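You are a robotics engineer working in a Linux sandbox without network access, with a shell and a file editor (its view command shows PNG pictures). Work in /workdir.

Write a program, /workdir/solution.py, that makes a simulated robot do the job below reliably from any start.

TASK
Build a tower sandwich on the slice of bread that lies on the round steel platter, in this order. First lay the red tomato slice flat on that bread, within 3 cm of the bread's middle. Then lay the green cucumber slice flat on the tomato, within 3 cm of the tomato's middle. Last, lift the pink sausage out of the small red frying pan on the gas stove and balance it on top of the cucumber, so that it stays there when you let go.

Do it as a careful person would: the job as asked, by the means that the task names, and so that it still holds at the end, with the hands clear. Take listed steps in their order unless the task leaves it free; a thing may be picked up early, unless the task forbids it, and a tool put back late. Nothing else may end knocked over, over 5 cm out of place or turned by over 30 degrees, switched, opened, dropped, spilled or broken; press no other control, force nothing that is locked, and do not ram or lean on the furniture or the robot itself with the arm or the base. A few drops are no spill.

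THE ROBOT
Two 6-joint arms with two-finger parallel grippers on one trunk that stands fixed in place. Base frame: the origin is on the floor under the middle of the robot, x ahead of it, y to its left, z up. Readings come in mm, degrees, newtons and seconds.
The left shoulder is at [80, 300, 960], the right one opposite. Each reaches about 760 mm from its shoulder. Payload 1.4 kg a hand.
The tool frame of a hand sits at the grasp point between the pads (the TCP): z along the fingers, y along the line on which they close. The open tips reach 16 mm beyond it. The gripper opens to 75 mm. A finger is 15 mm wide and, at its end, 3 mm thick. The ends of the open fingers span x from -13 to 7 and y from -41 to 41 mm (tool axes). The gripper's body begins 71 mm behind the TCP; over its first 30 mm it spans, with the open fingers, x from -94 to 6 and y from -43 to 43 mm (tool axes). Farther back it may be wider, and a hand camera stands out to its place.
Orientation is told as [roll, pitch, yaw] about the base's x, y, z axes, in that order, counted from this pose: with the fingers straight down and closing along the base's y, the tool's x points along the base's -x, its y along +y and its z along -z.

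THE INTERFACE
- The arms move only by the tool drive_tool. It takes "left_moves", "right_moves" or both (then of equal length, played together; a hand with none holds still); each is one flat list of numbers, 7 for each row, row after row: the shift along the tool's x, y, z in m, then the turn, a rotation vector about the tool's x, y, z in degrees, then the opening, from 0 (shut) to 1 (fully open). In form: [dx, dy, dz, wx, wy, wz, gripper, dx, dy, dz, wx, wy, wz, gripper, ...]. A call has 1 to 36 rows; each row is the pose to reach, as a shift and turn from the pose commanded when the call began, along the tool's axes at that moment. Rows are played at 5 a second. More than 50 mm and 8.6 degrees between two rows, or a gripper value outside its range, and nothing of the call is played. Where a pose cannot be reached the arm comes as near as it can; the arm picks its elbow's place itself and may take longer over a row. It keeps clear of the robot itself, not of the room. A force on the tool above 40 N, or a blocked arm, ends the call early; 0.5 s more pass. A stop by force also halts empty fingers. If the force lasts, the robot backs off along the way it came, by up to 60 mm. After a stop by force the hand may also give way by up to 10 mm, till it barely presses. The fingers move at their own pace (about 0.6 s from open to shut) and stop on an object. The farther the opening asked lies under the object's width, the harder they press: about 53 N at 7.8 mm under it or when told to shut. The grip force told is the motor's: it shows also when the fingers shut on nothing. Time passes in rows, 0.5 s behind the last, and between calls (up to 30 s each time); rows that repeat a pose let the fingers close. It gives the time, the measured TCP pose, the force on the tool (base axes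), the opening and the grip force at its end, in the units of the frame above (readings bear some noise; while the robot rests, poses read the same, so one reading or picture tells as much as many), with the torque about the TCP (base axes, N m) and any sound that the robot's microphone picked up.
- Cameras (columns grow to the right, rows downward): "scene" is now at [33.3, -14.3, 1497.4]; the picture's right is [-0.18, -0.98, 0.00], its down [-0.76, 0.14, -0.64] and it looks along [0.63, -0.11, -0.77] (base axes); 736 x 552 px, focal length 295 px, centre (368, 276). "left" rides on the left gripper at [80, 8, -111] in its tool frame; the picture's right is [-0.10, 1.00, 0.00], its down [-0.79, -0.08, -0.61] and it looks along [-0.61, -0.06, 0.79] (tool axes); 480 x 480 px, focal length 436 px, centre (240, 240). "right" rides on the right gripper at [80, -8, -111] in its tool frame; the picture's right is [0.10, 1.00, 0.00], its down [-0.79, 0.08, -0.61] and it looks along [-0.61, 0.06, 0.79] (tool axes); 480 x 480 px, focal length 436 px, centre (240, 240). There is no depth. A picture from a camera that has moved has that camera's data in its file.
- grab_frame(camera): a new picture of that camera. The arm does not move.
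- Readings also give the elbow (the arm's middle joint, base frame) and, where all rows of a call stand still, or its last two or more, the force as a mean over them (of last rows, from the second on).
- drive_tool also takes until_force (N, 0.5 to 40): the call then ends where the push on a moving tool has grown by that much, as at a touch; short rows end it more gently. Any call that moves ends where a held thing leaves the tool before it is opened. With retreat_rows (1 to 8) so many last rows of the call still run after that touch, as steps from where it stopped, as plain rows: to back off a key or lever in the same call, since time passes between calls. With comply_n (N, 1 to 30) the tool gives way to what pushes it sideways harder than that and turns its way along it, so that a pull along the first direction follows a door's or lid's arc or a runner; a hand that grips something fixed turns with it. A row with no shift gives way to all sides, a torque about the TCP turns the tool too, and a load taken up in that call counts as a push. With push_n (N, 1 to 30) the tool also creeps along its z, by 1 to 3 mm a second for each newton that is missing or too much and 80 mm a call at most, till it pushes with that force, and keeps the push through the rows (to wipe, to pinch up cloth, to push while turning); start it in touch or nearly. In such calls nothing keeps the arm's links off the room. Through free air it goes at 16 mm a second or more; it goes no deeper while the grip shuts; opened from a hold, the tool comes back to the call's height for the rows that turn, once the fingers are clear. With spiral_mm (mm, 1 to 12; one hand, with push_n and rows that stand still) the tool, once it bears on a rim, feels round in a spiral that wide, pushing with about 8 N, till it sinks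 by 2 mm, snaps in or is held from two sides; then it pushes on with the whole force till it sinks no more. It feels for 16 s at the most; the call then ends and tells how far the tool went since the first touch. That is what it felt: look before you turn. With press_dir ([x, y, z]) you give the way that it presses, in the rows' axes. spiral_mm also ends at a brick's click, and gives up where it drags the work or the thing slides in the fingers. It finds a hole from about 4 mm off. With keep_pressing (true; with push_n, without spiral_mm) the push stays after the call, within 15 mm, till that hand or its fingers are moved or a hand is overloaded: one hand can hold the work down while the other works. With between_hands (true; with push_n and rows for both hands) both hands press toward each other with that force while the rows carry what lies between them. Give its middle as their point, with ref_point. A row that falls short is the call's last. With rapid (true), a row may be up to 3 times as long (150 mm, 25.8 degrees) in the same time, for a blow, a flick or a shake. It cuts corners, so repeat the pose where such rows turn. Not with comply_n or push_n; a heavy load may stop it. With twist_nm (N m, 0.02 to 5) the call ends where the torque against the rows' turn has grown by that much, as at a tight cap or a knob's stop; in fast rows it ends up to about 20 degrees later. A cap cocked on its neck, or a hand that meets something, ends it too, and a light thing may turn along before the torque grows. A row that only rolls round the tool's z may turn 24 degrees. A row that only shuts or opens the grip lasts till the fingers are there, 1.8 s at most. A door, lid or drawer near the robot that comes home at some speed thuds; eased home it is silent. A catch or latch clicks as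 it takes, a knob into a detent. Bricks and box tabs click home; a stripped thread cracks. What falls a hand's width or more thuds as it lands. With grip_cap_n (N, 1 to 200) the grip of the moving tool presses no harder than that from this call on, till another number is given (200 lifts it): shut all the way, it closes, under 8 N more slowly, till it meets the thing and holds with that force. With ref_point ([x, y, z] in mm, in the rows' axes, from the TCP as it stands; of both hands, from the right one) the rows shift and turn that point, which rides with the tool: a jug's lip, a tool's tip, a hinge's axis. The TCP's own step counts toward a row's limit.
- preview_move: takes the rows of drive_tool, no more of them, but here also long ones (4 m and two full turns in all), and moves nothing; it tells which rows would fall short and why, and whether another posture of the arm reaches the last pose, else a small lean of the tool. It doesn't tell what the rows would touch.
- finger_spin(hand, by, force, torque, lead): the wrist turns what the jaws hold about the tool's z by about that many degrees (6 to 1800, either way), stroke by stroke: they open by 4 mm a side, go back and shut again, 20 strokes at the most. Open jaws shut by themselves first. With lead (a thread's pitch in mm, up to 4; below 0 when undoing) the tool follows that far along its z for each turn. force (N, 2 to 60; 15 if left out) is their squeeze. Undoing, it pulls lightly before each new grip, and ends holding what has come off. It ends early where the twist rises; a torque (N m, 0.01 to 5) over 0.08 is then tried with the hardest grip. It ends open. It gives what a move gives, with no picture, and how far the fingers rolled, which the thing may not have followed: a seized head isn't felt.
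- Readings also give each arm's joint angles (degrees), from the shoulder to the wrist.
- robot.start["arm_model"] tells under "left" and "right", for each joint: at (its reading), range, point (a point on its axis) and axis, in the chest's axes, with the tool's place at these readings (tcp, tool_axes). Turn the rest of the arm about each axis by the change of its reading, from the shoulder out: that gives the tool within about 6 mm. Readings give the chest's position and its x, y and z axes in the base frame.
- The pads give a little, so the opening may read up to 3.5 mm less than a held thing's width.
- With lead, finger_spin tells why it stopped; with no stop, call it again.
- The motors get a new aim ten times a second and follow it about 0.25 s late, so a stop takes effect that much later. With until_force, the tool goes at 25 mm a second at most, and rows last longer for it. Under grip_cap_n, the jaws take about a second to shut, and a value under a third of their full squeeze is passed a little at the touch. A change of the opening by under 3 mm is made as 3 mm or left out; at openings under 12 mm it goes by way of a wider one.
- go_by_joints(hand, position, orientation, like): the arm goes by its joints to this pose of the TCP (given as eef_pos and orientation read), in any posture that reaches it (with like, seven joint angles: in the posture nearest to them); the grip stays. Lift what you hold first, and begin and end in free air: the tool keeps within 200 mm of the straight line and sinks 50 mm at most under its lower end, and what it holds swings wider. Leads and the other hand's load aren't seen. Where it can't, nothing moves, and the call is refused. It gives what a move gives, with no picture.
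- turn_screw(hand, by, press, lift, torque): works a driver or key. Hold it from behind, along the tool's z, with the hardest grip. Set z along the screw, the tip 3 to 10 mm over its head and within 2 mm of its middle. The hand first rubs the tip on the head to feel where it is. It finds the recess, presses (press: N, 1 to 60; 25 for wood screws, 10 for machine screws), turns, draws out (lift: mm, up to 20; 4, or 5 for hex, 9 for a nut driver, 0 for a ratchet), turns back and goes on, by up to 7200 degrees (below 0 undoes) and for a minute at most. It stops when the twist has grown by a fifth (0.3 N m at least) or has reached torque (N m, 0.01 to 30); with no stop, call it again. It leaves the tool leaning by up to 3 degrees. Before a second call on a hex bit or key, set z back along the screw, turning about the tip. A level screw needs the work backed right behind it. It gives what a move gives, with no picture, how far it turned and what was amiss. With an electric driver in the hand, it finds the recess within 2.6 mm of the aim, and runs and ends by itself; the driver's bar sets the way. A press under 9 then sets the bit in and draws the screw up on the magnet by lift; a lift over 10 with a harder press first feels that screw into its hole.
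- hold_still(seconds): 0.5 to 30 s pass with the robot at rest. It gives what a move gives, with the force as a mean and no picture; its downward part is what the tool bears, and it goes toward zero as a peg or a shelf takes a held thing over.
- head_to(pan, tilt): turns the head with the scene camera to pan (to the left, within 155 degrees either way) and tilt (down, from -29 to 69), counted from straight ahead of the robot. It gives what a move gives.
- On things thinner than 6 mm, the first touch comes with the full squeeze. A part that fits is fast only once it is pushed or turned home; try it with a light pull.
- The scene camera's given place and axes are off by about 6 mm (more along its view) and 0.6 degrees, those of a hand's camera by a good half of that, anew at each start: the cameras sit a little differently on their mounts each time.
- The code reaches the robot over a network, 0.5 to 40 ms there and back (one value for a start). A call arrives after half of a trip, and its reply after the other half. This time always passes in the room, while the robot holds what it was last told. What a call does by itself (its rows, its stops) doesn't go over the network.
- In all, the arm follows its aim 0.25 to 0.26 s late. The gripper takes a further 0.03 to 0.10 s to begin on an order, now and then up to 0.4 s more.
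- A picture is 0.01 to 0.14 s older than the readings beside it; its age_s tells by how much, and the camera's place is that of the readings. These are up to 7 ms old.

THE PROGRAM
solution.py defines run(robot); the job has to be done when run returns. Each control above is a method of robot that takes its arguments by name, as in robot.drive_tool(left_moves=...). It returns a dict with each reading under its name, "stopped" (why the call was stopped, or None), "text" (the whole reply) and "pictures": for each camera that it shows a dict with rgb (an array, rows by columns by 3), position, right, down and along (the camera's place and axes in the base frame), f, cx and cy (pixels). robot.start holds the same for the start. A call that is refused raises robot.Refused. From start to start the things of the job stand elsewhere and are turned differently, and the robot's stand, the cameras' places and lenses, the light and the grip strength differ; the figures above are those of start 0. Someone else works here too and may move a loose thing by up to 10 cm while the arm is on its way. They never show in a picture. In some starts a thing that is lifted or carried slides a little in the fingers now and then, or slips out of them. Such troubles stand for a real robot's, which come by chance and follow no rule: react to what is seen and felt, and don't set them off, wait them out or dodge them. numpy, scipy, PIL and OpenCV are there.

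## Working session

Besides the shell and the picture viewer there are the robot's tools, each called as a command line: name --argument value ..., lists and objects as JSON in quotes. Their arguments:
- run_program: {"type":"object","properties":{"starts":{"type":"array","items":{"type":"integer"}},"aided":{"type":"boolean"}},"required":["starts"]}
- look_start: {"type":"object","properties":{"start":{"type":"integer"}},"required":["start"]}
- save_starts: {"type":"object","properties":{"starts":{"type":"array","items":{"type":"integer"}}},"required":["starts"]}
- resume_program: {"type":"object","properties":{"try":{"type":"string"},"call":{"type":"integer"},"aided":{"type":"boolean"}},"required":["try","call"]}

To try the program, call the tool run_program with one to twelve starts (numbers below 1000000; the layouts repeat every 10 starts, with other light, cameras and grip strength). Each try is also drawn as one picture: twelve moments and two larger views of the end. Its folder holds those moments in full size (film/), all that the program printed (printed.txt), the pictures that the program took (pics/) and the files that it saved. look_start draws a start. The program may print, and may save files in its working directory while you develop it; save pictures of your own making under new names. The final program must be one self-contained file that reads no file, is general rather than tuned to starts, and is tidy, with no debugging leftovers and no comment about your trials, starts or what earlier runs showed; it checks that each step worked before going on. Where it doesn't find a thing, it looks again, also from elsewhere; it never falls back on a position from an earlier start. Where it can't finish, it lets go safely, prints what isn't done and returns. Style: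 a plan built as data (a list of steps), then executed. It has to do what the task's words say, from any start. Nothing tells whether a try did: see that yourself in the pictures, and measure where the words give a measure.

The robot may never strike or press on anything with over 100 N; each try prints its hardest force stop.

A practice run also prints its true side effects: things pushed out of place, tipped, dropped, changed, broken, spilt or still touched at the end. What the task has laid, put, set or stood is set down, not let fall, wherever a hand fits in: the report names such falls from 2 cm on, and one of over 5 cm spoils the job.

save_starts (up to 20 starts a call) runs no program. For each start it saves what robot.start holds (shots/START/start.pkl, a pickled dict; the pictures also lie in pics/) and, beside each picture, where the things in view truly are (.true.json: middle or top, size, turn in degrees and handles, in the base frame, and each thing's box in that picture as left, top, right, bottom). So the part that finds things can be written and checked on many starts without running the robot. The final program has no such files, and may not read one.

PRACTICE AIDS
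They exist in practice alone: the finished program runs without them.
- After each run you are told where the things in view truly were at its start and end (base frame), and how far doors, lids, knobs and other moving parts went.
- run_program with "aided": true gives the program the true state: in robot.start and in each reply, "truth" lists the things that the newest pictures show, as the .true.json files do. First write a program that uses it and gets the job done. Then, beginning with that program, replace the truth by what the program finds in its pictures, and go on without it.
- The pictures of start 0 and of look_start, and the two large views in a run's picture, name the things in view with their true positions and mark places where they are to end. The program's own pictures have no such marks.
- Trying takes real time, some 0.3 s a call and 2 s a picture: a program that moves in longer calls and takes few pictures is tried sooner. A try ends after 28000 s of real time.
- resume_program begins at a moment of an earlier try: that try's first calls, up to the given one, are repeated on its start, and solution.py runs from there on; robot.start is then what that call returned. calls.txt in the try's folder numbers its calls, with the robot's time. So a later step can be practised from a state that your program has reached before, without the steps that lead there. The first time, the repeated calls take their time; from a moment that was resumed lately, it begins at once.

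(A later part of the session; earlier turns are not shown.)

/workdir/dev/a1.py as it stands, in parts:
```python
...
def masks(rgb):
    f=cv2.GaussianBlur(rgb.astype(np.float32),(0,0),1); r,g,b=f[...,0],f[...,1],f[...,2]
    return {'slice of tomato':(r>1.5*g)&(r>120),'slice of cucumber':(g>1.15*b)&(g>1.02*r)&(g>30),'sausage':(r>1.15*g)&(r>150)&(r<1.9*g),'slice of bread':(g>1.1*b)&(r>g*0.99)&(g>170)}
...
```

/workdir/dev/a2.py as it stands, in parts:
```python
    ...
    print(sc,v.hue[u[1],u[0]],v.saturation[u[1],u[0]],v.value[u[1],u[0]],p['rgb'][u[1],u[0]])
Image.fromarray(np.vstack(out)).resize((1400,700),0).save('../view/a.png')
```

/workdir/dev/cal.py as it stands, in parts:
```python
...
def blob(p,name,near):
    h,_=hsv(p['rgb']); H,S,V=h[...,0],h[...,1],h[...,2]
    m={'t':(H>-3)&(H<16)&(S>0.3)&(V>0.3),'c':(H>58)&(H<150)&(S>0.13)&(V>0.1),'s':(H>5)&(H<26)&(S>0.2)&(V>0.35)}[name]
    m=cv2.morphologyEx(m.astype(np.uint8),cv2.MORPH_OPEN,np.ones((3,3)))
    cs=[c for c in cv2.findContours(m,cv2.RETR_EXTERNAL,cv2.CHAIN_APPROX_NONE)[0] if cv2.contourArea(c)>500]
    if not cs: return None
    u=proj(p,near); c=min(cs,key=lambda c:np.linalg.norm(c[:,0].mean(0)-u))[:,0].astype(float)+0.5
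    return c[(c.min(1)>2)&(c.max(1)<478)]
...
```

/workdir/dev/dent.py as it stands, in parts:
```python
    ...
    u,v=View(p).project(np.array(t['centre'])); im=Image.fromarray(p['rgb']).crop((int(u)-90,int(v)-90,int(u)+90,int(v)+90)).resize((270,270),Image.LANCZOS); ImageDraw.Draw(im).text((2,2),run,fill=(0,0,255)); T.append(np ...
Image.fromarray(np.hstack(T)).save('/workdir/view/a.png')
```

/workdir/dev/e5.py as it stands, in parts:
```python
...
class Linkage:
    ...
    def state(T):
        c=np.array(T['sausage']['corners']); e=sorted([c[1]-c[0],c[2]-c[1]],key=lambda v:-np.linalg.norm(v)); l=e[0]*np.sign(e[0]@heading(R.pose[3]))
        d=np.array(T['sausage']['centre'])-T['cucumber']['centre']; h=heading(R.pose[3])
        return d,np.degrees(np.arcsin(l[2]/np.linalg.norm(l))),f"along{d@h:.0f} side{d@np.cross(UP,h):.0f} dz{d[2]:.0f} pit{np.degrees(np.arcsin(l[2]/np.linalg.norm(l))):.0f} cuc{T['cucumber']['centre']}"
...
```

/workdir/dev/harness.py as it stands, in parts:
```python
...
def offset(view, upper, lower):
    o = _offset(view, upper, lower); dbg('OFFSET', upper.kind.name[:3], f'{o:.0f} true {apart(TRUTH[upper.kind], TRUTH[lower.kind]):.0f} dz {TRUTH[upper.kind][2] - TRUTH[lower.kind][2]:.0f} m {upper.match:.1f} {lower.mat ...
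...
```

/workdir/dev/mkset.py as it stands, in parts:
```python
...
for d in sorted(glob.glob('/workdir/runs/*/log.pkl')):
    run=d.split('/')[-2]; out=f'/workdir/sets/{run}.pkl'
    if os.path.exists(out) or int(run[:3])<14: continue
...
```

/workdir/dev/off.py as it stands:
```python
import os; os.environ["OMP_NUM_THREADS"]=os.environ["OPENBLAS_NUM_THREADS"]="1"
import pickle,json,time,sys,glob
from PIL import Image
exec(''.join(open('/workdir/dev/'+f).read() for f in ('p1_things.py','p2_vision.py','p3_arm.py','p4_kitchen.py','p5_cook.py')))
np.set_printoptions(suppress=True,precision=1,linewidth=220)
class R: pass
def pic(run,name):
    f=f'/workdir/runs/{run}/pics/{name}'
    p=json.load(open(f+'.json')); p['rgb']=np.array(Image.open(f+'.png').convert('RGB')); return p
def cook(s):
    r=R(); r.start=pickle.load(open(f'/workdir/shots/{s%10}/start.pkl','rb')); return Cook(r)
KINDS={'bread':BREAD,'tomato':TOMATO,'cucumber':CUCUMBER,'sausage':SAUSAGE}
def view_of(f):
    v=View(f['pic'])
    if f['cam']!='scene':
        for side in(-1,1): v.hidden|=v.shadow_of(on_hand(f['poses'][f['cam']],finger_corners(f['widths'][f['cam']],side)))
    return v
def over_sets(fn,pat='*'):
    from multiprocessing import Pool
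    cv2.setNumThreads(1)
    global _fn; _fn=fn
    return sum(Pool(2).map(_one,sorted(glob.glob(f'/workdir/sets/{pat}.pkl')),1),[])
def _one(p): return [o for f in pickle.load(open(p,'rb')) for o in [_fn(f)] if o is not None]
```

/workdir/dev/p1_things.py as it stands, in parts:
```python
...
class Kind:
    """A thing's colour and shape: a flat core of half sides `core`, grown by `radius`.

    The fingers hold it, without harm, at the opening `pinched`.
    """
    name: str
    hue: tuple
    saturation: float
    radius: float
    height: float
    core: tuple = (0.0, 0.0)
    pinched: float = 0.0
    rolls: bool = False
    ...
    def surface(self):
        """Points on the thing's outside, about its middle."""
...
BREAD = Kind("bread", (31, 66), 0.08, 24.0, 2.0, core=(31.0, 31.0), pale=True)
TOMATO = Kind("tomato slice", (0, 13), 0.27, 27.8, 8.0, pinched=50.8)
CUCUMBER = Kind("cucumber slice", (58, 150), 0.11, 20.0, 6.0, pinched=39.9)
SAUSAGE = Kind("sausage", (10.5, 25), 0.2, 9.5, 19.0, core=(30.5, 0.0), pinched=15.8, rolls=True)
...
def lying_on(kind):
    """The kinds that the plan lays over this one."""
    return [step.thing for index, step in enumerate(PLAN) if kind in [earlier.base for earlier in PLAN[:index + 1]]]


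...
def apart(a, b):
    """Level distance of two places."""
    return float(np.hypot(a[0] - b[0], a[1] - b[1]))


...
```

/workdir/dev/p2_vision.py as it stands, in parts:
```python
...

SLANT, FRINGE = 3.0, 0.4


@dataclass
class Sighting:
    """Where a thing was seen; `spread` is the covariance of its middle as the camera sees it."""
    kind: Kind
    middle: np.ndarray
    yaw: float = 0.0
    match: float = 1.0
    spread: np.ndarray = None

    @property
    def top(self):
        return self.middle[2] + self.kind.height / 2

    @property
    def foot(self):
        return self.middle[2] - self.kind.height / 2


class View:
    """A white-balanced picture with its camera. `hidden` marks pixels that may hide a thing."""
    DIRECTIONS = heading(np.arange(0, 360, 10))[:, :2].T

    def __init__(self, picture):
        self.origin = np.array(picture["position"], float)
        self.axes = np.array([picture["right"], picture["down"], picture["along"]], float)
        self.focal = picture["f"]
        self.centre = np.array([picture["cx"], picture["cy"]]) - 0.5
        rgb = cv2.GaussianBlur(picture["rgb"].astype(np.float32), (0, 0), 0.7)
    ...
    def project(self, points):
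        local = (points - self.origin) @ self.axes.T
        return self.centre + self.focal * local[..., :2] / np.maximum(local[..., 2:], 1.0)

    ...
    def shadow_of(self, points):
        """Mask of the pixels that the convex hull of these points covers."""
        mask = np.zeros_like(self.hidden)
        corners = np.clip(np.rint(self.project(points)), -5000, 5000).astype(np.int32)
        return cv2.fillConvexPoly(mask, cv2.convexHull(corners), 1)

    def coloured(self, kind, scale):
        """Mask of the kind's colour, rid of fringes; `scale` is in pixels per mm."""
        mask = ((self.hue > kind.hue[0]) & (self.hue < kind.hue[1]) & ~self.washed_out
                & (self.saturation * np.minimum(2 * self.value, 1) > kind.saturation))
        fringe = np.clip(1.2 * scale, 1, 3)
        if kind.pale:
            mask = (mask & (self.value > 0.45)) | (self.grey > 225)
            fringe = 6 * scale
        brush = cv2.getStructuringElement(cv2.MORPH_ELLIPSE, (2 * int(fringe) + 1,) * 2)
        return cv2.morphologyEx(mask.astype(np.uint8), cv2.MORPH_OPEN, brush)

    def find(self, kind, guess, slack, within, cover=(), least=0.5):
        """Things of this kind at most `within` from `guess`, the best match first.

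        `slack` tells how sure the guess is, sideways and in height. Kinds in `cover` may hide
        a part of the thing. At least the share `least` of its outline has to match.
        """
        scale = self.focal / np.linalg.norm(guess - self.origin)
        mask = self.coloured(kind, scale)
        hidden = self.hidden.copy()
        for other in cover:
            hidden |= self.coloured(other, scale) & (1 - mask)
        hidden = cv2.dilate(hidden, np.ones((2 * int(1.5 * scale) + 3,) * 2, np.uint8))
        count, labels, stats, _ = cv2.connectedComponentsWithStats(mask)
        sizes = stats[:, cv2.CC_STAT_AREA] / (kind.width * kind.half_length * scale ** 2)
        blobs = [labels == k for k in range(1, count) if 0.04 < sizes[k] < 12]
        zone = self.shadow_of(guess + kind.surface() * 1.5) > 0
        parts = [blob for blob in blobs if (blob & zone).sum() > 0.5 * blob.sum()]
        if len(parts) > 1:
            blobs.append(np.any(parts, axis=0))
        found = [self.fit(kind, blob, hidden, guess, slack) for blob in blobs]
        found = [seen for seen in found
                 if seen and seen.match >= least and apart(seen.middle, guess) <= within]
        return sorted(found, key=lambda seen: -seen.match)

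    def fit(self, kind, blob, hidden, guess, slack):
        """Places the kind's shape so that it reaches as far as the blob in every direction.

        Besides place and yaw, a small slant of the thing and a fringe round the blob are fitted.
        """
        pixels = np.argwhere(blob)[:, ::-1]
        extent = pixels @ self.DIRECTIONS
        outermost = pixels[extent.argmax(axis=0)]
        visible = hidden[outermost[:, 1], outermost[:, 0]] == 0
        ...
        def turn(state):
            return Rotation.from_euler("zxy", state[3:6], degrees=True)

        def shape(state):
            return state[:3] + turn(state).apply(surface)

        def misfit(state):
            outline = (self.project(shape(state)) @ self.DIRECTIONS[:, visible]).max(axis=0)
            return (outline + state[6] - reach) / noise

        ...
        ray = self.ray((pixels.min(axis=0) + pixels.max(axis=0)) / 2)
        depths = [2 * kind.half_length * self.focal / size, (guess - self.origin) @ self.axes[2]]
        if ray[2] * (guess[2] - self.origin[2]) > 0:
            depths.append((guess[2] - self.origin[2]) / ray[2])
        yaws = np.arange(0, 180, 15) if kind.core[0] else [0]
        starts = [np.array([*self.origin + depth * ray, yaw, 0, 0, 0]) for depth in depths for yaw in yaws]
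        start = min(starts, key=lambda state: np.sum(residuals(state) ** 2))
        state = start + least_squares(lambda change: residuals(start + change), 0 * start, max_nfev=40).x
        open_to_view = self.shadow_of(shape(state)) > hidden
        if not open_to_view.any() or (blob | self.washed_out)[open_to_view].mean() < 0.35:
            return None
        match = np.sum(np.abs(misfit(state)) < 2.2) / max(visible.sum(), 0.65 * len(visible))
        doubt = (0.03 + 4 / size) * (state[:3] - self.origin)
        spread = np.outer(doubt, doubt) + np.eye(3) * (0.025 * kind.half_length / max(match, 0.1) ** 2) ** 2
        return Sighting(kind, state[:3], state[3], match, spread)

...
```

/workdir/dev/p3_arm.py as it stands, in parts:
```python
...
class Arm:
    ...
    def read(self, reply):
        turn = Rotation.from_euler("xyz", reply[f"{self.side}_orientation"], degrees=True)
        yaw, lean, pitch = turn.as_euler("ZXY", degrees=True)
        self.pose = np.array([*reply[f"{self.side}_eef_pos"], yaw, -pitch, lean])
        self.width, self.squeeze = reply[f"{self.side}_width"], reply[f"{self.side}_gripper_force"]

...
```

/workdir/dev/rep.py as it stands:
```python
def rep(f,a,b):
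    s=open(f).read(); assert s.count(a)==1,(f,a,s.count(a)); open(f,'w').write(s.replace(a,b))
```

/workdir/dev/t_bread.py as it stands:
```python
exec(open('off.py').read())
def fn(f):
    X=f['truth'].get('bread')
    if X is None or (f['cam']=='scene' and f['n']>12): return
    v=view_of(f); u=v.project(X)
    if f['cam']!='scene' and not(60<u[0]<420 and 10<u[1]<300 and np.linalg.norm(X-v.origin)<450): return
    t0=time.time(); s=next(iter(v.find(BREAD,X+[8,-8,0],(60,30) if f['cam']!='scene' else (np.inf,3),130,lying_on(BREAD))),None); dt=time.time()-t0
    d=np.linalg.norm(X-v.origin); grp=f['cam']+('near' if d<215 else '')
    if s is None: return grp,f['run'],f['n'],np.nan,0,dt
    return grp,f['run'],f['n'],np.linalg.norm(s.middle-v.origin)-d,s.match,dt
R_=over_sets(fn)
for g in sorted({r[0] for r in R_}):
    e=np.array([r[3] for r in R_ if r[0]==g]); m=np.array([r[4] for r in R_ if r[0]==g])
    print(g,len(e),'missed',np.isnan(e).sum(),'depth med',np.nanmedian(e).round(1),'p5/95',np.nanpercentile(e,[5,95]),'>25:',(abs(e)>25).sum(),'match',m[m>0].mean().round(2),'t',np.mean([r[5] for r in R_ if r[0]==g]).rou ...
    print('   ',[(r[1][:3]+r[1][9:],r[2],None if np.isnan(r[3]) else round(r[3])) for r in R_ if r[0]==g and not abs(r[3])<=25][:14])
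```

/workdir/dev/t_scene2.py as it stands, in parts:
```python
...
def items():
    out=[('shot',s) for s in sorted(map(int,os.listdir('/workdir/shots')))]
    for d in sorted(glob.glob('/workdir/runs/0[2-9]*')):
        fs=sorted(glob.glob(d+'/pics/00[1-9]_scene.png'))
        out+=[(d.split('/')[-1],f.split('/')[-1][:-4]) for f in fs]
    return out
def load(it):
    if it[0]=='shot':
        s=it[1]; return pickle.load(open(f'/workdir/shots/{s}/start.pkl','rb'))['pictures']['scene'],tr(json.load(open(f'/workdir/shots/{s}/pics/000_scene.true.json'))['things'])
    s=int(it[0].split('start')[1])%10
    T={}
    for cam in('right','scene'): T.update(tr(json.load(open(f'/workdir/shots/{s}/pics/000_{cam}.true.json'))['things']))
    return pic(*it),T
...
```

```bash
cd /workdir/dev; mkdir -p old2; cp p[1-5]_*.py old2/; python3 - <<'E'
from rep import rep
rep('p1_things.py','''    The fingers hold it, without harm, at the opening `pinched`.
    """''','''    The fingers hold it, without harm, at the opening `pinched`. A `pale` thing is told from its
    dimmer mirror image in the steel by its brightness.
    """''')
rep('p2_vision.py','''SLANT, FRINGE = 3.0, 0.4
''','''SLANT, FRINGE = 3.0, 0.4
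PALE_LEVELS = (0.45, 0.6, 0.72, 0.84, 0.95)
''')
rep('p2_vision.py','''            mask = (mask & (self.value > 0.45)) | (self.grey > 225)
''','''            mask = (mask | (self.grey > 225)) & (self.value > dimmest)
''')
rep('p2_vision.py','def coloured(self, kind, scale):','def coloured(self, kind, scale, dimmest=0.0):')
rep('p2_vision.py','''        mask = self.coloured(kind, scale)
        hidden = self.hidden.copy()
        for other in cover:
            hidden |= self.coloured(other, scale) & (1 - mask)
''','''        masks = [self.coloured(kind, scale, level) for level in (PALE_LEVELS if kind.pale else [0])]
        hidden = self.hidden.copy()
        for other in cover:
            hidden |= self.coloured(other, scale) & (1 - masks[0])
''')
rep('p2_vision.py','''        count, labels, stats, _ = cv2.connectedComponentsWithStats(mask)
        sizes = stats[:, cv2.CC_STAT_AREA] / (kind.width * kind.half_length * scale ** 2)
        blobs = [labels == k for k in range(1, count) if 0.04 < sizes[k] < 12]
        zone = self.shadow_of(guess + kind.surface() * 1.5) > 0
        parts = [blob for blob in blobs if (blob & zone).sum() > 0.5 * blob.sum()]
        if len(parts) > 1:
            blobs.append(np.any(parts, axis=0))
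        found = [self.fit(kind, blob, hidden, guess, slack) for blob in blobs]
''','''        area = kind.width * kind.half_length * scale ** 2
        zone = self.shadow_of(guess + kind.surface() * 1.5) > 0
        found = [self.fit(kind, blob, hidden, guess, slack) for mask in masks for blob in blobs_of(mask, area, zone)]
''')
rep('p2_vision.py','''class View:
''','''def blobs_of(mask, area, zone):
    """The mask's patches of roughly this area; those that lie in `zone` are also offered as one."""
    count, labels, stats, _ = cv2.connectedComponentsWithStats(mask)
    blobs = [labels == k for k in range(1, count) if 0.04 < stats[k, cv2.CC_STAT_AREA] / area < 12]
    parts = [blob for blob in blobs if (blob & zone).sum() > 0.5 * blob.sum()]
    return blobs + [np.any(parts, axis=0)] * (len(parts) > 1)


class View:
''')
E
time python3 t_bread.py
```

```text
left 304 missed 0 depth med 4.4 p5/95 [-62.1  12.9] >25: 40 match 0.93 t 0.39
    [('0147', 83, 32), ('0148', 65, 99), ('0203', 38, -29), ('0203', 77, -56), ('0203', 87, -69), ('0203', 127, -62), ('0203', 135, -56), ('0205', 80, 26), ('0209', 38, -26), ('0210', 158, 40), ('021107', 69, -90), ('021107', 78, 44), ('021107', 118, -92), ('021107', 122, -97)]
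right 103 missed 2 depth med 1.4 p5/95 [-18.5  12.3] >25: 6 match 0.92 t 0.24
    [('0209', 205, -38), ('0209', 227, -39), ('0209', 294, -40), ('0209', 340, -41), ('0215', 342, None), ('0215', 353, None), ('022114', 438, 37), ('023115', 219, -46)]
rightnear 467 missed 5 depth med 3.3 p5/95 [-6.  17.8] >25: 16 match 0.9 t 0.17
    [('0200', 151, -27), ('0201', 134, 40), ('0209', 162, None), ('021102', 76, None), ('021102', 92, None), ('021102', 142, None), ('0214', 147, 101), ('0214', 246, 102), ('0215', 167, 36), ('0215', 182, 40), ('0215', 310, 44), ('022114', 135, 30), ('022114', 143, 69), ('022118', 64, None)]
scene 60 missed 0 depth med 0.4 p5/95 [-4.  10.6] >25: 0 match 1.0 t 1.39
    []
real	2m51.351s
user	5m31.488s
sys	0m1.404s
```

```bash
cd /workdir/dev; cat > show_fit.py <<'E'
exec(open('off.py').read())
from PIL import ImageDraw
def get(tag,n):
    run=tag[:3]+'_start'+tag[3:]
    return [f for f in pickle.load(open(f'/workdir/sets/{run}.pkl','rb')) if f['n']==n][0]
kind=KINDS[sys.argv[1]]; items=[a.split(':') for a in sys.argv[2:]]; W=400
S=Image.new('RGB',(W*4,260*((len(items)+1)//2)))
for k,(tag,n) in enumerate(items):
    f=get(tag,int(n)); v=view_of(f); X=f['truth'][sys.argv[1]]; rgb=f['pic']['rgb'].copy()
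    found=v.find(kind,X+[8,-8,0],(60,30),130,lying_on(kind),least=0.2); sc=v.focal/np.linalg.norm(X-v.origin)
    print(tag,n,[(round(np.linalg.norm(s.middle-v.origin)-np.linalg.norm(X-v.origin)),round(s.match,2)) for s in found])
    for s,col in zip(found[:1],[(255,0,255)]):
        P=v.project(s.middle+Rotation.from_euler('z',s.yaw,degrees=True).apply(kind.surface())); cv2.polylines(rgb,[cv2.convexHull(np.rint(P).astype(np.int32))],True,col,1)
    lv=PALE_LEVELS if kind.pale else [0]
    m=sum(v.coloured(kind,sc,l) for l in lv)*(250//len(lv)); m=np.dstack([m,m,np.maximum(m,v.hidden*90)]).astype(np.uint8)
    u=v.project(X); t=int(np.clip(u[1]-130,0,220)); l=int(np.clip(u[0]-200,0,80))
    for j,a in enumerate((rgb,m)):
        im=Image.fromarray(a[t:t+260,l:l+400]); ImageDraw.Draw(im).text((3,3),f'{tag}:{n}',fill=(255,255,0)); S.paste(im,((k%2*2+j)*W,k//2*260))
S.save('/workdir/view/a.png')
E
python3 show_fit.py bread 0148:65 0203:87 0203:127 021107:69 021107:78 0210:158 032205:61 032205:109 0209:227 0214:147
```

```text
0148 65 [(99, np.float64(0.86)), (3, np.float64(0.83)), (5, np.float64(0.83)), (53, np.float64(0.71)), (-31, np.float64(0.65)), (-22, np.float64(0.36))]
0203 87 [(-69, np.float64(0.75)), (-29, np.float64(0.72)), (-27, np.float64(0.72)), (-71, np.float64(0.67)), (-81, np.float64(0.61)), (-19, np.float64(0.5)), (-5, np.float64(0.5)), (-5, np.float64(0.5)), (-67, np.float64(0.5)), (-5, np.float64(0.5)), (18, np.float64(0.5)), (-5, np.float64(0.5)), (-4, np.float64(0.5)), (35, np.float64(0.47)), (56, np.float64(0.42))]
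0203 127 [(-62, np.float64(0.75)), (-28, np.float64(0.72)), (-26, np.float64(0.72)), (11, np.float64(0.67)), (-54, np.float64(0.64)), (6, np.float64(0.62)), (6, np.float64(0.62)), (6, np.float64(0.62)), (6, np.float64(0.62)), (-42, np.float64(0.56)), (48, np.float64(0.55)), (-69, np.float64(0.51)), (-17, np.float64(0.5)), (62, np.float64(0.21))]
021107 69 [(-90, np.float64(0.89)), (-90, np.float64(0.86)), (-90, np.float64(0.86)), (-90, np.float64(0.86)), (-18, np.float64(0.72)), (49, np.float64(0.71)), (-20, np.float64(0.69)), (-11, np.float64(0.68)), (-90, np.float64(0.63)), (-69, np.float64(0.54)), (43, np.float64(0.47)), (47, np.float64(0.47)), (14, np.float64(0.47)), (14, np.float64(0.47)), (14, np.float64(0.47)), (14, np.float64(0.47)), (-28, np.float64(0.31)), (-28, np.float64(0.21)), (-28, np.float64(0.21)), (-28, np.float64(0.21)), (-28, np.float64(0.21))]
021107 78 [(44, np.float64(0.78)), (-42, np.float64(0.78)), (-3, np.float64(0.72)), (-34, np.float64(0.64)), (-33, np.float64(0.64)), (-31, np.float64(0.64)), (-36, np.float64(0.61)), (-46, np.float64(0.53)), (49, np.float64(0.5)), (-3, np.float64(0.44)), (-3, np.float64(0.44)), (-3, np.float64(0.44)), (-3, np.float64(0.44)), (47, np.float64(0.44)), (-35, np.float64(0.42)), (47, np.float64(0.42)), (50, np.float64(0.36)), (50, np.float64(0.36)), (50, np.float64(0.36)), (50, np.float64(0.36)), (52, np.float64(0.33))]
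0210 158 [(40, np.float64(0.81)), (40, np.float64(0.81)), (40, np.float64(0.81)), (40, np.float64(0.81)), (-25, np.float64(0.81)), (-3, np.float64(0.67)), (-26, np.float64(0.59)), (-26, np.float64(0.56)), (-25, np.float64(0.56)), (-146, np.float64(0.56)), (-146, np.float64(0.56)), (-146, np.float64(0.56)), (-146, np.float64(0.56)), (24, np.float64(0.5)), (24, np.float64(0.5)), (24, np.float64(0.5)), (24, np.float64(0.5)), (25, np.float64(0.48)), (15, np.float64(0.39)), (35, np.float64(0.35))]
032205 61 [(-77, np.float64(0.94)), (-76, np.float64(0.89)), (-76, np.float64(0.86)), (-77, np.float64(0.83)), (-4, np.float64(0.69)), (-21, np.float64(0.68)), (-21, np.float64(0.68)), (-21, np.float64(0.68)), (-21, np.float64(0.68)), (-79, np.float64(0.62)), (68, np.float64(0.53)), (32, np.float64(0.51)), (24, np.float64(0.5)), (65, np.float64(0.39))]
032205 109 [(-62, np.float64(0.89)), (-63, np.float64(0.81)), (-63, np.float64(0.75)), (-62, np.float64(0.69)), (-72, np.float64(0.58)), (7, np.float64(0.58)), (7, np.float64(0.58)), (7, np.float64(0.58)), (7, np.float64(0.58)), (16, np.float64(0.56)), (56, np.float64(0.5)), (56, np.float64(0.5)), (56, np.float64(0.5)), (56, np.float64(0.5))]
0209 227 [(-39, np.float64(0.8)), (-37, np.float64(0.77)), (-3, np.float64(0.77)), (1, np.float64(0.68)), (-36, np.float64(0.5)), (24, np.float64(0.44))]
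0214 147 [(101, np.float64(0.91)), (74, np.float64(0.89)), (-6, np.float64(0.85)), (42, np.float64(0.55))]
```

View /workdir/view/a.png

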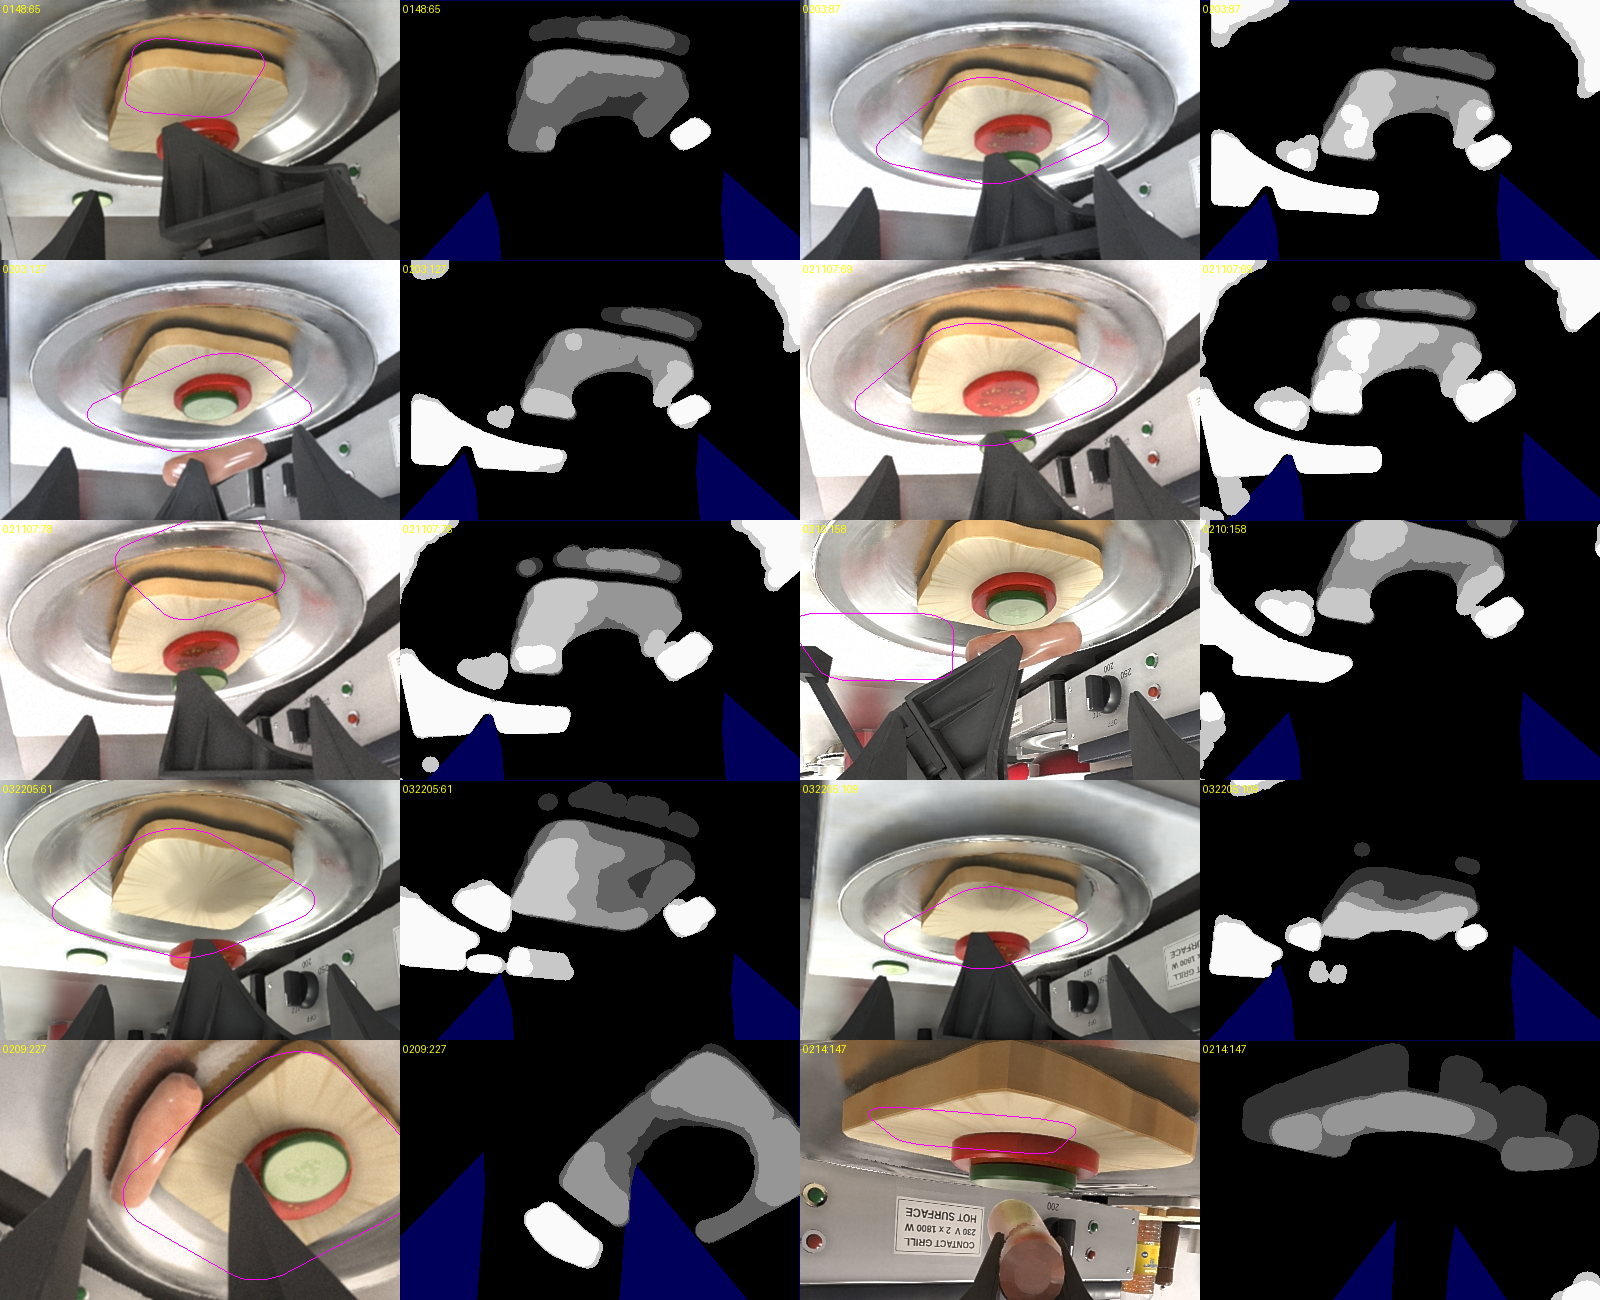

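```bash
cd /workdir/dev; cat > t_bread2.py <<'E'
exec(open('off.py').read())
def fn(f):
    X=f['truth'].get('bread')
    if X is None or (f['cam']=='scene' and f['n']>12): return
    v=view_of(f); u=v.project(X)
    if f['cam']!='scene' and not(60<u[0]<420 and 10<u[1]<300 and np.linalg.norm(X-v.origin)<450): return
    found=v.find(BREAD,X+[8,-8,0],(60,30) if f['cam']!='scene' else (np.inf,3),130,lying_on(BREAD),least=0.3)
    d=np.linalg.norm(X-v.origin); grp=f['cam']+('near' if d<215 else ''); sc=v.focal/d
    m0=v.coloured(BREAD,sc,0.45); hid=v.hidden.copy()
    for o in lying_on(BREAD): hid|=v.coloured(o,sc)&(1-m0)
    hid=cv2.dilate(hid,np.ones((2*int(1.5*sc)+3,)*2,np.uint8)); yel=(v.hue>31)&(v.hue<66)&(v.saturation>0.08)&(v.value>0.45)
    out=[]
    for s in found:
        P=Rotation.from_euler('z',s.yaw,degrees=True).apply(BREAD.surface()); a=v.shadow_of(s.middle+P); b=v.shadow_of(s.middle+1.3*P)
        ins=a>hid; ring=(b>a)&(hid==0)
        if not ins.any() or not ring.any(): continue
        out.append([np.linalg.norm(s.middle-v.origin)-d,np.linalg.norm(v.project(s.middle)-u)/sc,s.match,m0[ins].mean(),m0[ring].mean(),yel[ins].mean(),yel[ring].mean(),s.middle[2]-X[2]])
    return grp,f['run'],f['n'],np.array(out)
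pickle.dump(over_sets(fn),open('/tmp/bread.pkl','wb'))
E
python3 t_bread2.py; cat > t_bread3.py <<'E'
import pickle,numpy as np
R=pickle.load(open('/tmp/bread.pkl','rb'))
F={'match':lambda m,f,l,y,yl,z:m,'m*(f-l)':lambda m,f,l,y,yl,z:m*(f-l),'f-l':lambda m,f,l,y,yl,z:f-l,'m+2(f-l)':lambda m,f,l,y,yl,z:m+2*(f-l),'m+2f-l':lambda m,f,l,y,yl,z:m+2*f-l,'m+3f-1.5l':lambda m,f,l,y,yl,z:m+3*f-1.5*l,'m+2(y-yl)':lambda m,f,l,y,yl,z:m+2*(y-yl),'m+2f-yl':lambda m,f,l,y,yl,z:m+2*f-yl,'m+2f-l-z':lambda m,f,l,y,yl,z:m+2*f-l-abs(z)/100,'m-z':lambda m,f,l,y,yl,z:m-abs(z)/60}
for name,fn in F.items():
    o=[]
    for g in('left','right','rightnear','scene'):
        E=[]
        for r in R:
            if r[0]!=g: continue
            c=r[3]; c=c[c[:,2]>=0.5] if len(c) else c
            E.append(c[np.argmax(fn(*c[:,2:].T)),0] if len(c) else np.nan)
        E=np.array(E); o.append(f'{g} miss{np.isnan(E).sum()} >25:{(abs(E)>25).sum()} >15:{(abs(E)>15).sum()} mad{np.nanmedian(abs(E)):.1f}')
    print(f'{name:12}',' | '.join(o))
E
python3 t_bread3.py
```

```text
match        left miss0 >25:40 >15:47 mad5.4 | right miss2 >25:6 >15:12 mad3.4 | rightnear miss5 >25:16 >15:45 mad3.8 | scene miss0 >25:0 >15:0 mad2.5
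m*(f-l)      left miss0 >25:32 >15:38 mad5.1 | right miss2 >25:0 >15:3 mad2.9 | rightnear miss5 >25:8 >15:31 mad3.6 | scene miss0 >25:0 >15:0 mad2.3
f-l          left miss0 >25:32 >15:51 mad5.6 | right miss2 >25:1 >15:4 mad2.9 | rightnear miss5 >25:7 >15:29 mad3.3 | scene miss0 >25:0 >15:0 mad2.3
m+2(f-l)     left miss0 >25:31 >15:39 mad5.1 | right miss2 >25:0 >15:3 mad2.9 | rightnear miss5 >25:9 >15:32 mad3.5 | scene miss0 >25:0 >15:0 mad2.3
m+2f-l       left miss0 >25:29 >15:35 mad5.1 | right miss2 >25:1 >15:5 mad3.4 | rightnear miss5 >25:9 >15:29 mad3.6 | scene miss0 >25:0 >15:0 mad2.3
m+3f-1.5l    left miss0 >25:30 >15:36 mad5.1 | right miss2 >25:0 >15:4 mad3.4 | rightnear miss5 >25:9 >15:29 mad3.6 | scene miss0 >25:0 >15:0 mad2.3
m+2(y-yl)    left miss0 >25:29 >15:36 mad5.0 | right miss2 >25:1 >15:7 mad3.0 | rightnear miss5 >25:7 >15:26 mad3.4 | scene miss0 >25:0 >15:1 mad2.3
m+2f-yl      left miss0 >25:26 >15:32 mad5.1 | right miss2 >25:1 >15:5 mad3.9 | rightnear miss5 >25:11 >15:33 mad3.6 | scene miss0 >25:0 >15:0 mad2.3
m+2f-l-z     left miss0 >25:24 >15:32 mad5.1 | right miss2 >25:1 >15:7 mad3.6 | rightnear miss5 >25:11 >15:29 mad3.6 | scene miss0 >25:0 >15:0 mad2.3
m-z          left miss0 >25:41 >15:74 mad6.5 | right miss2 >25:2 >15:11 mad4.7 | rightnear miss5 >25:21 >15:39 mad4.0 | scene miss0 >25:0 >15:0 mad2.5
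```

```bash
cd /workdir/dev; python3 - <<'E'
from rep import rep
rep('p2_vision.py','''PALE_LEVELS = (0.45, 0.6, 0.72, 0.84, 0.95)
''','''PALE_LEVELS = (0.45, 0.65, 0.8, 0.93)
''')
rep('p2_vision.py','''            mask = (mask | (self.grey > 225)) & (self.value > dimmest)
''','''            mask = (mask | (self.grey > 225) & (dimmest > 0.5)) & (self.value > dimmest)
''')
s=open('t_bread2.py').read()
s=s.replace("m0=v.coloured(BREAD,sc,0.45)","m0=v.coloured(BREAD,sc,0.45)|v.coloured(BREAD,sc,0.65)")
s=s.replace("    found=v.find","    if f['cam']=='left' and 'tomato' in f['truth'] and apart(f['truth']['tomato'],X)<40 and f['truth']['tomato'][2]<838: return\n    found=v.find")
open('t_bread2.py','w').write(s)
E
python3 t_bread2.py; python3 t_bread3.py; python3 - <<'E'
import pickle,numpy as np
R=pickle.load(open('/tmp/bread.pkl','rb')); print(sum(r[0]=='left' for r in R))
for r in R:
    c=r[3]; c=c[c[:,2]>=0.5] if len(c) else c
    if len(c):
        b=c[np.argmax(c[:,2]*(c[:,3]-c[:,4]))]
        if abs(b[0])>22: print(r[0],r[1][:3]+r[1][9:]+f':{r[2]}',b.round(2),'best',c[np.argmin(abs(c[:,0])+c[:,1])].round(2))
E
```

```text
match        left miss0 >25:3 >15:5 mad5.0 | right miss2 >25:10 >15:15 mad4.8 | rightnear miss6 >25:17 >15:36 mad3.9 | scene miss0 >25:0 >15:1 mad2.5
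m*(f-l)      left miss0 >25:0 >15:0 mad4.5 | right miss2 >25:3 >15:5 mad3.2 | rightnear miss6 >25:5 >15:24 mad3.5 | scene miss0 >25:0 >15:2 mad2.5
f-l          left miss0 >25:0 >15:1 mad4.6 | right miss2 >25:3 >15:5 mad3.0 | rightnear miss6 >25:5 >15:22 mad3.3 | scene miss0 >25:0 >15:1 mad2.5
m+2(f-l)     left miss0 >25:0 >15:1 mad4.5 | right miss2 >25:3 >15:5 mad3.0 | rightnear miss6 >25:5 >15:23 mad3.4 | scene miss0 >25:0 >15:2 mad2.5
m+2f-l       left miss0 >25:0 >15:1 mad4.5 | right miss2 >25:2 >15:5 mad3.4 | rightnear miss6 >25:5 >15:22 mad3.6 | scene miss0 >25:0 >15:2 mad2.5
m+3f-1.5l    left miss0 >25:0 >15:0 mad4.4 | right miss2 >25:3 >15:6 mad3.5 | rightnear miss6 >25:5 >15:21 mad3.5 | scene miss0 >25:0 >15:2 mad2.5
m+2(y-yl)    left miss0 >25:0 >15:0 mad4.4 | right miss2 >25:4 >15:9 mad3.2 | rightnear miss6 >25:6 >15:21 mad3.4 | scene miss0 >25:0 >15:2 mad2.3
m+2f-yl      left miss0 >25:0 >15:0 mad4.5 | right miss2 >25:4 >15:8 mad3.5 | rightnear miss6 >25:7 >15:25 mad3.7 | scene miss0 >25:0 >15:2 mad2.3
m+2f-l-z     left miss0 >25:0 >15:0 mad4.5 | right miss2 >25:3 >15:6 mad3.7 | rightnear miss6 >25:7 >15:23 mad3.5 | scene miss0 >25:0 >15:2 mad2.5
m-z          left miss0 >25:2 >15:9 mad5.3 | right miss2 >25:2 >15:10 mad5.1 | rightnear miss6 >25:18 >15:38 mad4.1 | scene miss0 >25:0 >15:1 mad2.5
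97
rightnear 0214:246 [-40.26  20.97   0.67   0.75   0.25   0.67   0.    36.1 ] best [-40.26  20.97   0.67   0.75   0.25   0.67   0.    36.1 ]
rightnear 0215:310 [29.04 21.73  0.67  0.83  0.05  0.67  0.26 -8.74] best [29.04 21.73  0.67  0.83  0.05  0.67  0.26 -8.74]
right 0215:340 [ 23.71  14.47   0.56   0.81   0.42   0.81   0.52 -11.58] best [ 23.71  14.47   0.56   0.81   0.42   0.81   0.52 -11.58]
right 0215:351 [ 29.69  16.42   0.56   0.85   0.33   0.89   0.51 -18.22] best [ 30.56  12.1    0.59   0.77   0.51   0.83   0.62 -12.57]
rightnear 022114:236 [25.75 33.05  0.51  0.75  0.58  0.71  0.56 -0.36] best [25.75 33.05  0.51  0.75  0.58  0.71  0.56 -0.36]
right 022114:438 [ 38.01 102.63   0.67   0.65   0.43   0.73   0.53   1.68] best [ 38.01 102.63   0.67   0.65   0.43   0.73   0.53   1.68]
rightnear 023115:135 [22.18 47.8   0.68  0.78  0.22  0.79  0.53  7.97] best [22.18 47.8   0.68  0.78  0.22  0.79  0.53  7.97]
rightnear 023115:136 [22.9  47.3   0.68  0.78  0.2   0.82  0.62  7.25] best [22.9  47.3   0.68  0.78  0.2   0.82  0.62  7.25]
rightnear 023115:355 [28.08 17.76  0.55  0.9   0.45  0.91  0.47  0.5 ] best [28.08 17.76  0.55  0.9   0.45  0.91  0.47  0.5 ]
right 023115:410 [35.11 28.92  0.6   0.78  0.19  0.75  0.25 -3.14] best [-5.69 26.51  0.56  0.64  0.21  0.83  0.27  8.52]
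rightnear 026115:137 [-2.9310e+01  1.9786e+02  7.3000e-01  7.6000e-01  1.2000e-01  0.0000e+00
  5.0000e-02  6.9300e+01] best [ 0.14 32.96  0.77  0.99  0.61  0.99  0.76 19.58]
```

```bash
cd /workdir/dev; python3 - <<'E'
from rep import rep
rep('p2_vision.py','''    """Where a thing was seen; `spread` is the covariance of its middle as the camera sees it."""''',
'''    """Where a thing was seen.

    `match` is the share of its outline that fits, `merit` also counts the colour inside and round
    it, and `spread` is the covariance of its middle as the camera sees it.
    """''')
rep('p2_vision.py','''    spread: np.ndarray = None
''','''    spread: np.ndarray = None
    merit: float = 1.0
''')
rep('p2_vision.py','''        found = [self.fit(kind, blob, hidden, guess, slack) for mask in masks for blob in blobs_of(mask, area, zone)]
''','''        coloured = np.any(masks, axis=0)
        found = [self.fit(kind, blob, coloured, hidden, guess, slack)
                 for mask in masks for blob in blobs_of(mask, area, zone)]
''')
rep('p2_vision.py','''        return sorted(found, key=lambda seen: -seen.match)''','''        return sorted(found, key=lambda seen: -seen.merit)''')
rep('p2_vision.py','def fit(self, kind, blob, hidden, guess, slack):','def fit(self, kind, blob, coloured, hidden, guess, slack):')
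rep('p2_vision.py','''        def shape(state):
            return state[:3] + turn(state).apply(surface)
''','''        def shape(state, growth=1.0):
            return state[:3] + turn(state).apply(surface * growth)
''')
rep('p2_vision.py','''        open_to_view = self.shadow_of(shape(state)) > hidden
        if not open_to_view.any() or (blob | self.washed_out)[open_to_view].mean() < 0.35:
            return None
        match = np.sum(np.abs(misfit(state)) < 2.2) / max(visible.sum(), 0.65 * len(visible))
''','''        inside = self.shadow_of(shape(state)) > hidden
        around = (self.shadow_of(shape(state, 1.3)) > hidden) & ~inside
        if not (inside.any() and around.any()) or (blob | self.washed_out)[inside].mean() < 0.35:
            return None
        match = np.sum(np.abs(misfit(state)) < 2.2) / max(visible.sum(), 0.65 * len(visible))
        merit = match * (coloured[inside].mean() - coloured[around].mean())
''')
rep('p2_vision.py','return Sighting(kind, state[:3], state[3], match, spread)','return Sighting(kind, state[:3], state[3], match, spread, merit)')
rep('p4_kitchen.py','key=lambda seen: -seen.match\n','key=lambda seen: -seen.merit\n')
E
cat > t_cuc.py <<'E'
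exec(open('off.py').read())
def fn(f):
    T=f['truth']
    if f['cam']=='scene' or not all(k in T for k in('sausage','cucumber','tomato')) or apart(T['sausage'],T['cucumber'])>20 or T['sausage'][2]>T['cucumber'][2]+17 or f['squeeze']>0.7: return
    v=view_of(f); o=[]
    for k in('sausage','cucumber','tomato'):
        s=next(iter(v.find(KINDS[k],T[k]+[5,-5,0],(60,15),130,lying_on(KINDS[k]),least=0.2)),None)
        o.append(s)
    return f['cam'],f['run'][:3]+f['run'][9:]+f":{f['n']}",[s and round(float(s.match),2) for s in o],[round(offset(v,o[i],o[i+1])) if o[i] and o[i+1] else None for i in(0,1)],[round(apart(T['sausage'],T['cucumber'])),round(apart(T['tomato'],T['cucumber']))]
for r in over_sets(fn): print(*r)
for n in('173_right','176_right'):
    v=View(pic('027_start206',n)); X=np.array([418,23,842.])
    print([(s.middle,s.match) for s in v.find(CUCUMBER,X,(60,15),130,lying_on(CUCUMBER),least=0)])
    sc=v.focal/np.linalg.norm(X-v.origin); m=np.dstack([v.coloured(k,sc)*255 for k in(TOMATO,CUCUMBER,SAUSAGE)])
    Image.fromarray(np.hstack([pic('027_start206',n)['rgb'][80:280,140:340],m[80:280,140:340]])).resize((800,400)).save(f'/tmp/{n}.png')
Image.fromarray(np.hstack([np.array(Image.open(f'/tmp/{n}.png')) for n in('173_right','176_right')])).save('../view/a.png')
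E
python3 t_cuc.py
```

```text
right 0142:260 [0.83, 0.73, 1.0] [7, 1] [7, 1]
right 0147:214 [0.89, 0.77, 0.96] [8, 7] [7, 7]
right 0147:224 [0.89, 0.77, 0.96] [9, 6] [7, 7]
right 0148:210 [0.81, None, 0.47] [None, None] [5, 2]
right 0200:177 [0.94, 0.64, 0.92] [7, 1] [6, 0]
right 0201:145 [0.94, 0.9, 0.97] [2, 1] [1, 1]
right 0203:147 [0.89, 0.73, 0.96] [11, 8] [10, 8]
right 0206:182 [0.86, 0.42, 0.97] [141, 145] [1, 3]
right 0208:158 [0.81, 0.62, 0.89] [10, 8] [6, 6]
right 0210:170 [0.94, 0.82, 1.0] [6, 3] [6, 3]
right 021102:142 [0.92, 0.83, 0.94] [3, 8] [1, 6]
right 021107:136 [0.83, 0.9, 0.73] [12, 9] [10, 8]
right 0213:148 [0.97, 0.77, 1.0] [10, 3] [6, 2]
right 0214:216 [0.69, None, 1.0] [None, None] [8, 50]
right 0214:218 [0.86, 0.64, 1.0] [11, 41] [8, 50]
right 0214:226 [0.94, 0.61, 0.47] [10, 47] [8, 50]
right 0214:236 [0.94, 0.57, 0.47] [9, 46] [8, 50]
right 0214:246 [0.86, 0.27, 1.0] [12, 36] [8, 50]
right 0214:256 [0.77, 0.79, 0.51] [18, 49] [8, 50]
right 0214:266 [0.97, 0.71, None] [16, None] [8, 50]
right 0214:276 [0.92, 0.55, 1.0] [12, 40] [8, 50]
right 0214:286 [0.81, 0.67, None] [6, None] [8, 50]
right 0214:296 [0.88, 0.59, 1.0] [11, 41] [8, 50]
right 0215:244 [0.92, 0.6, 0.6] [6, 17] [2, 12]
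right 0215:252 [0.97, 0.6, 0.68] [5, 16] [2, 12]
right 0215:255 [0.75, 0.73, 0.77] [6, 17] [2, 12]
right 0215:257 [1.0, 0.51, 0.9] [2, 10] [2, 12]
right 0215:259 [0.94, 0.64, 0.42] [5, 16] [6, 13]
right 0215:282 [0.97, 0.64, 0.43] [15, 16] [15, 14]
right 0215:284 [0.97, 0.6, 0.59] [16, 19] [15, 14]
right 0218:155 [0.64, 0.68, 0.93] [4, 4] [7, 2]
right 0219:153 [0.53, 0.77, 0.71] [11, 15] [11, 14]
right 022110:153 [0.83, 0.83, 1.0] [2, 4] [2, 4]
right 022112:144 [0.94, 0.81, 1.0] [1, 0] [1, 1]
right 022113:149 [0.89, 0.92, 0.88] [5, 7] [6, 7]
right 022114:288 [None, None, None] [None, None] [6, 6]
right 022114:290 [None, None, None] [None, None] [6, 6]
right 022114:292 [0.78, None, None] [None, None] [6, 6]
right 022114:298 [0.9, 0.67, 0.51] [6, 9] [6, 6]
right 022114:300 [0.94, 0.86, 0.77] [6, 7] [6, 6]
right 022114:480 [0.94, 0.93, 0.89] [2, 3] [2, 2]
right 022115:191 [0.86, 0.67, None] [11, None] [9, 3]
right 022115:193 [0.94, 0.56, None] [10, None] [9, 3]
right 022116:151 [0.97, 0.64, 0.81] [4, 10] [4, 10]
right 022117:149 [0.89, 0.56, 0.96] [2, 8] [2, 8]
right 022118:181 [1.0, 0.81, 0.92] [10, 2] [6, 0]
right 022119:153 [0.97, 0.51, 1.0] [2, 7] [4, 6]
right 023114:263 [0.89, 0.64, 0.88] [1, 6] [3, 9]
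right 023115:209 [0.89, 0.63, 0.89] [7, 11] [4, 10]
right 023115:217 [0.9, 0.3, 0.83] [66, 72] [4, 10]
right 023115:219 [0.97, 0.6, 0.81] [6, 10] [4, 10]
right 023115:243 [0.97, 0.56, 0.9] [6, 13] [5, 12]
right 023115:245 [0.89, 0.68, 0.85] [6, 12] [5, 12]
right 023118:209 [0.83, 0.68, 0.64] [4, 7] [1, 6]
right 024111:154 [0.92, 0.91, 0.96] [3, 1] [2, 0]
right 024119:147 [0.81, 0.56, 0.93] [4, 3] [5, 4]
right 026114:155 [0.83, 0.56, 0.96] [1, 5] [1, 6]
right 026115:154 [0.92, 0.36, 0.92] [8, 8] [3, 2]
right 026115:156 [0.94, 0.57, 0.84] [4, 6] [3, 2]
right 026118:153 [0.83, 0.59, 0.94] [3, 2] [1, 1]
right 026120:152 [0.75, 0.86, 1.0] [2, 3] [1, 3]
right 026122:161 [0.89, 0.89, 1.0] [5, 7] [6, 6]
right 026127:151 [0.81, 0.68, 0.73] [8, 2] [6, 1]
right 032205:230 [0.81, 0.68, 0.93] [4, 4] [4, 2]
[]
[(array([435.8,  31.1, 833.5]), np.float64(0.3333333333333333))]
```

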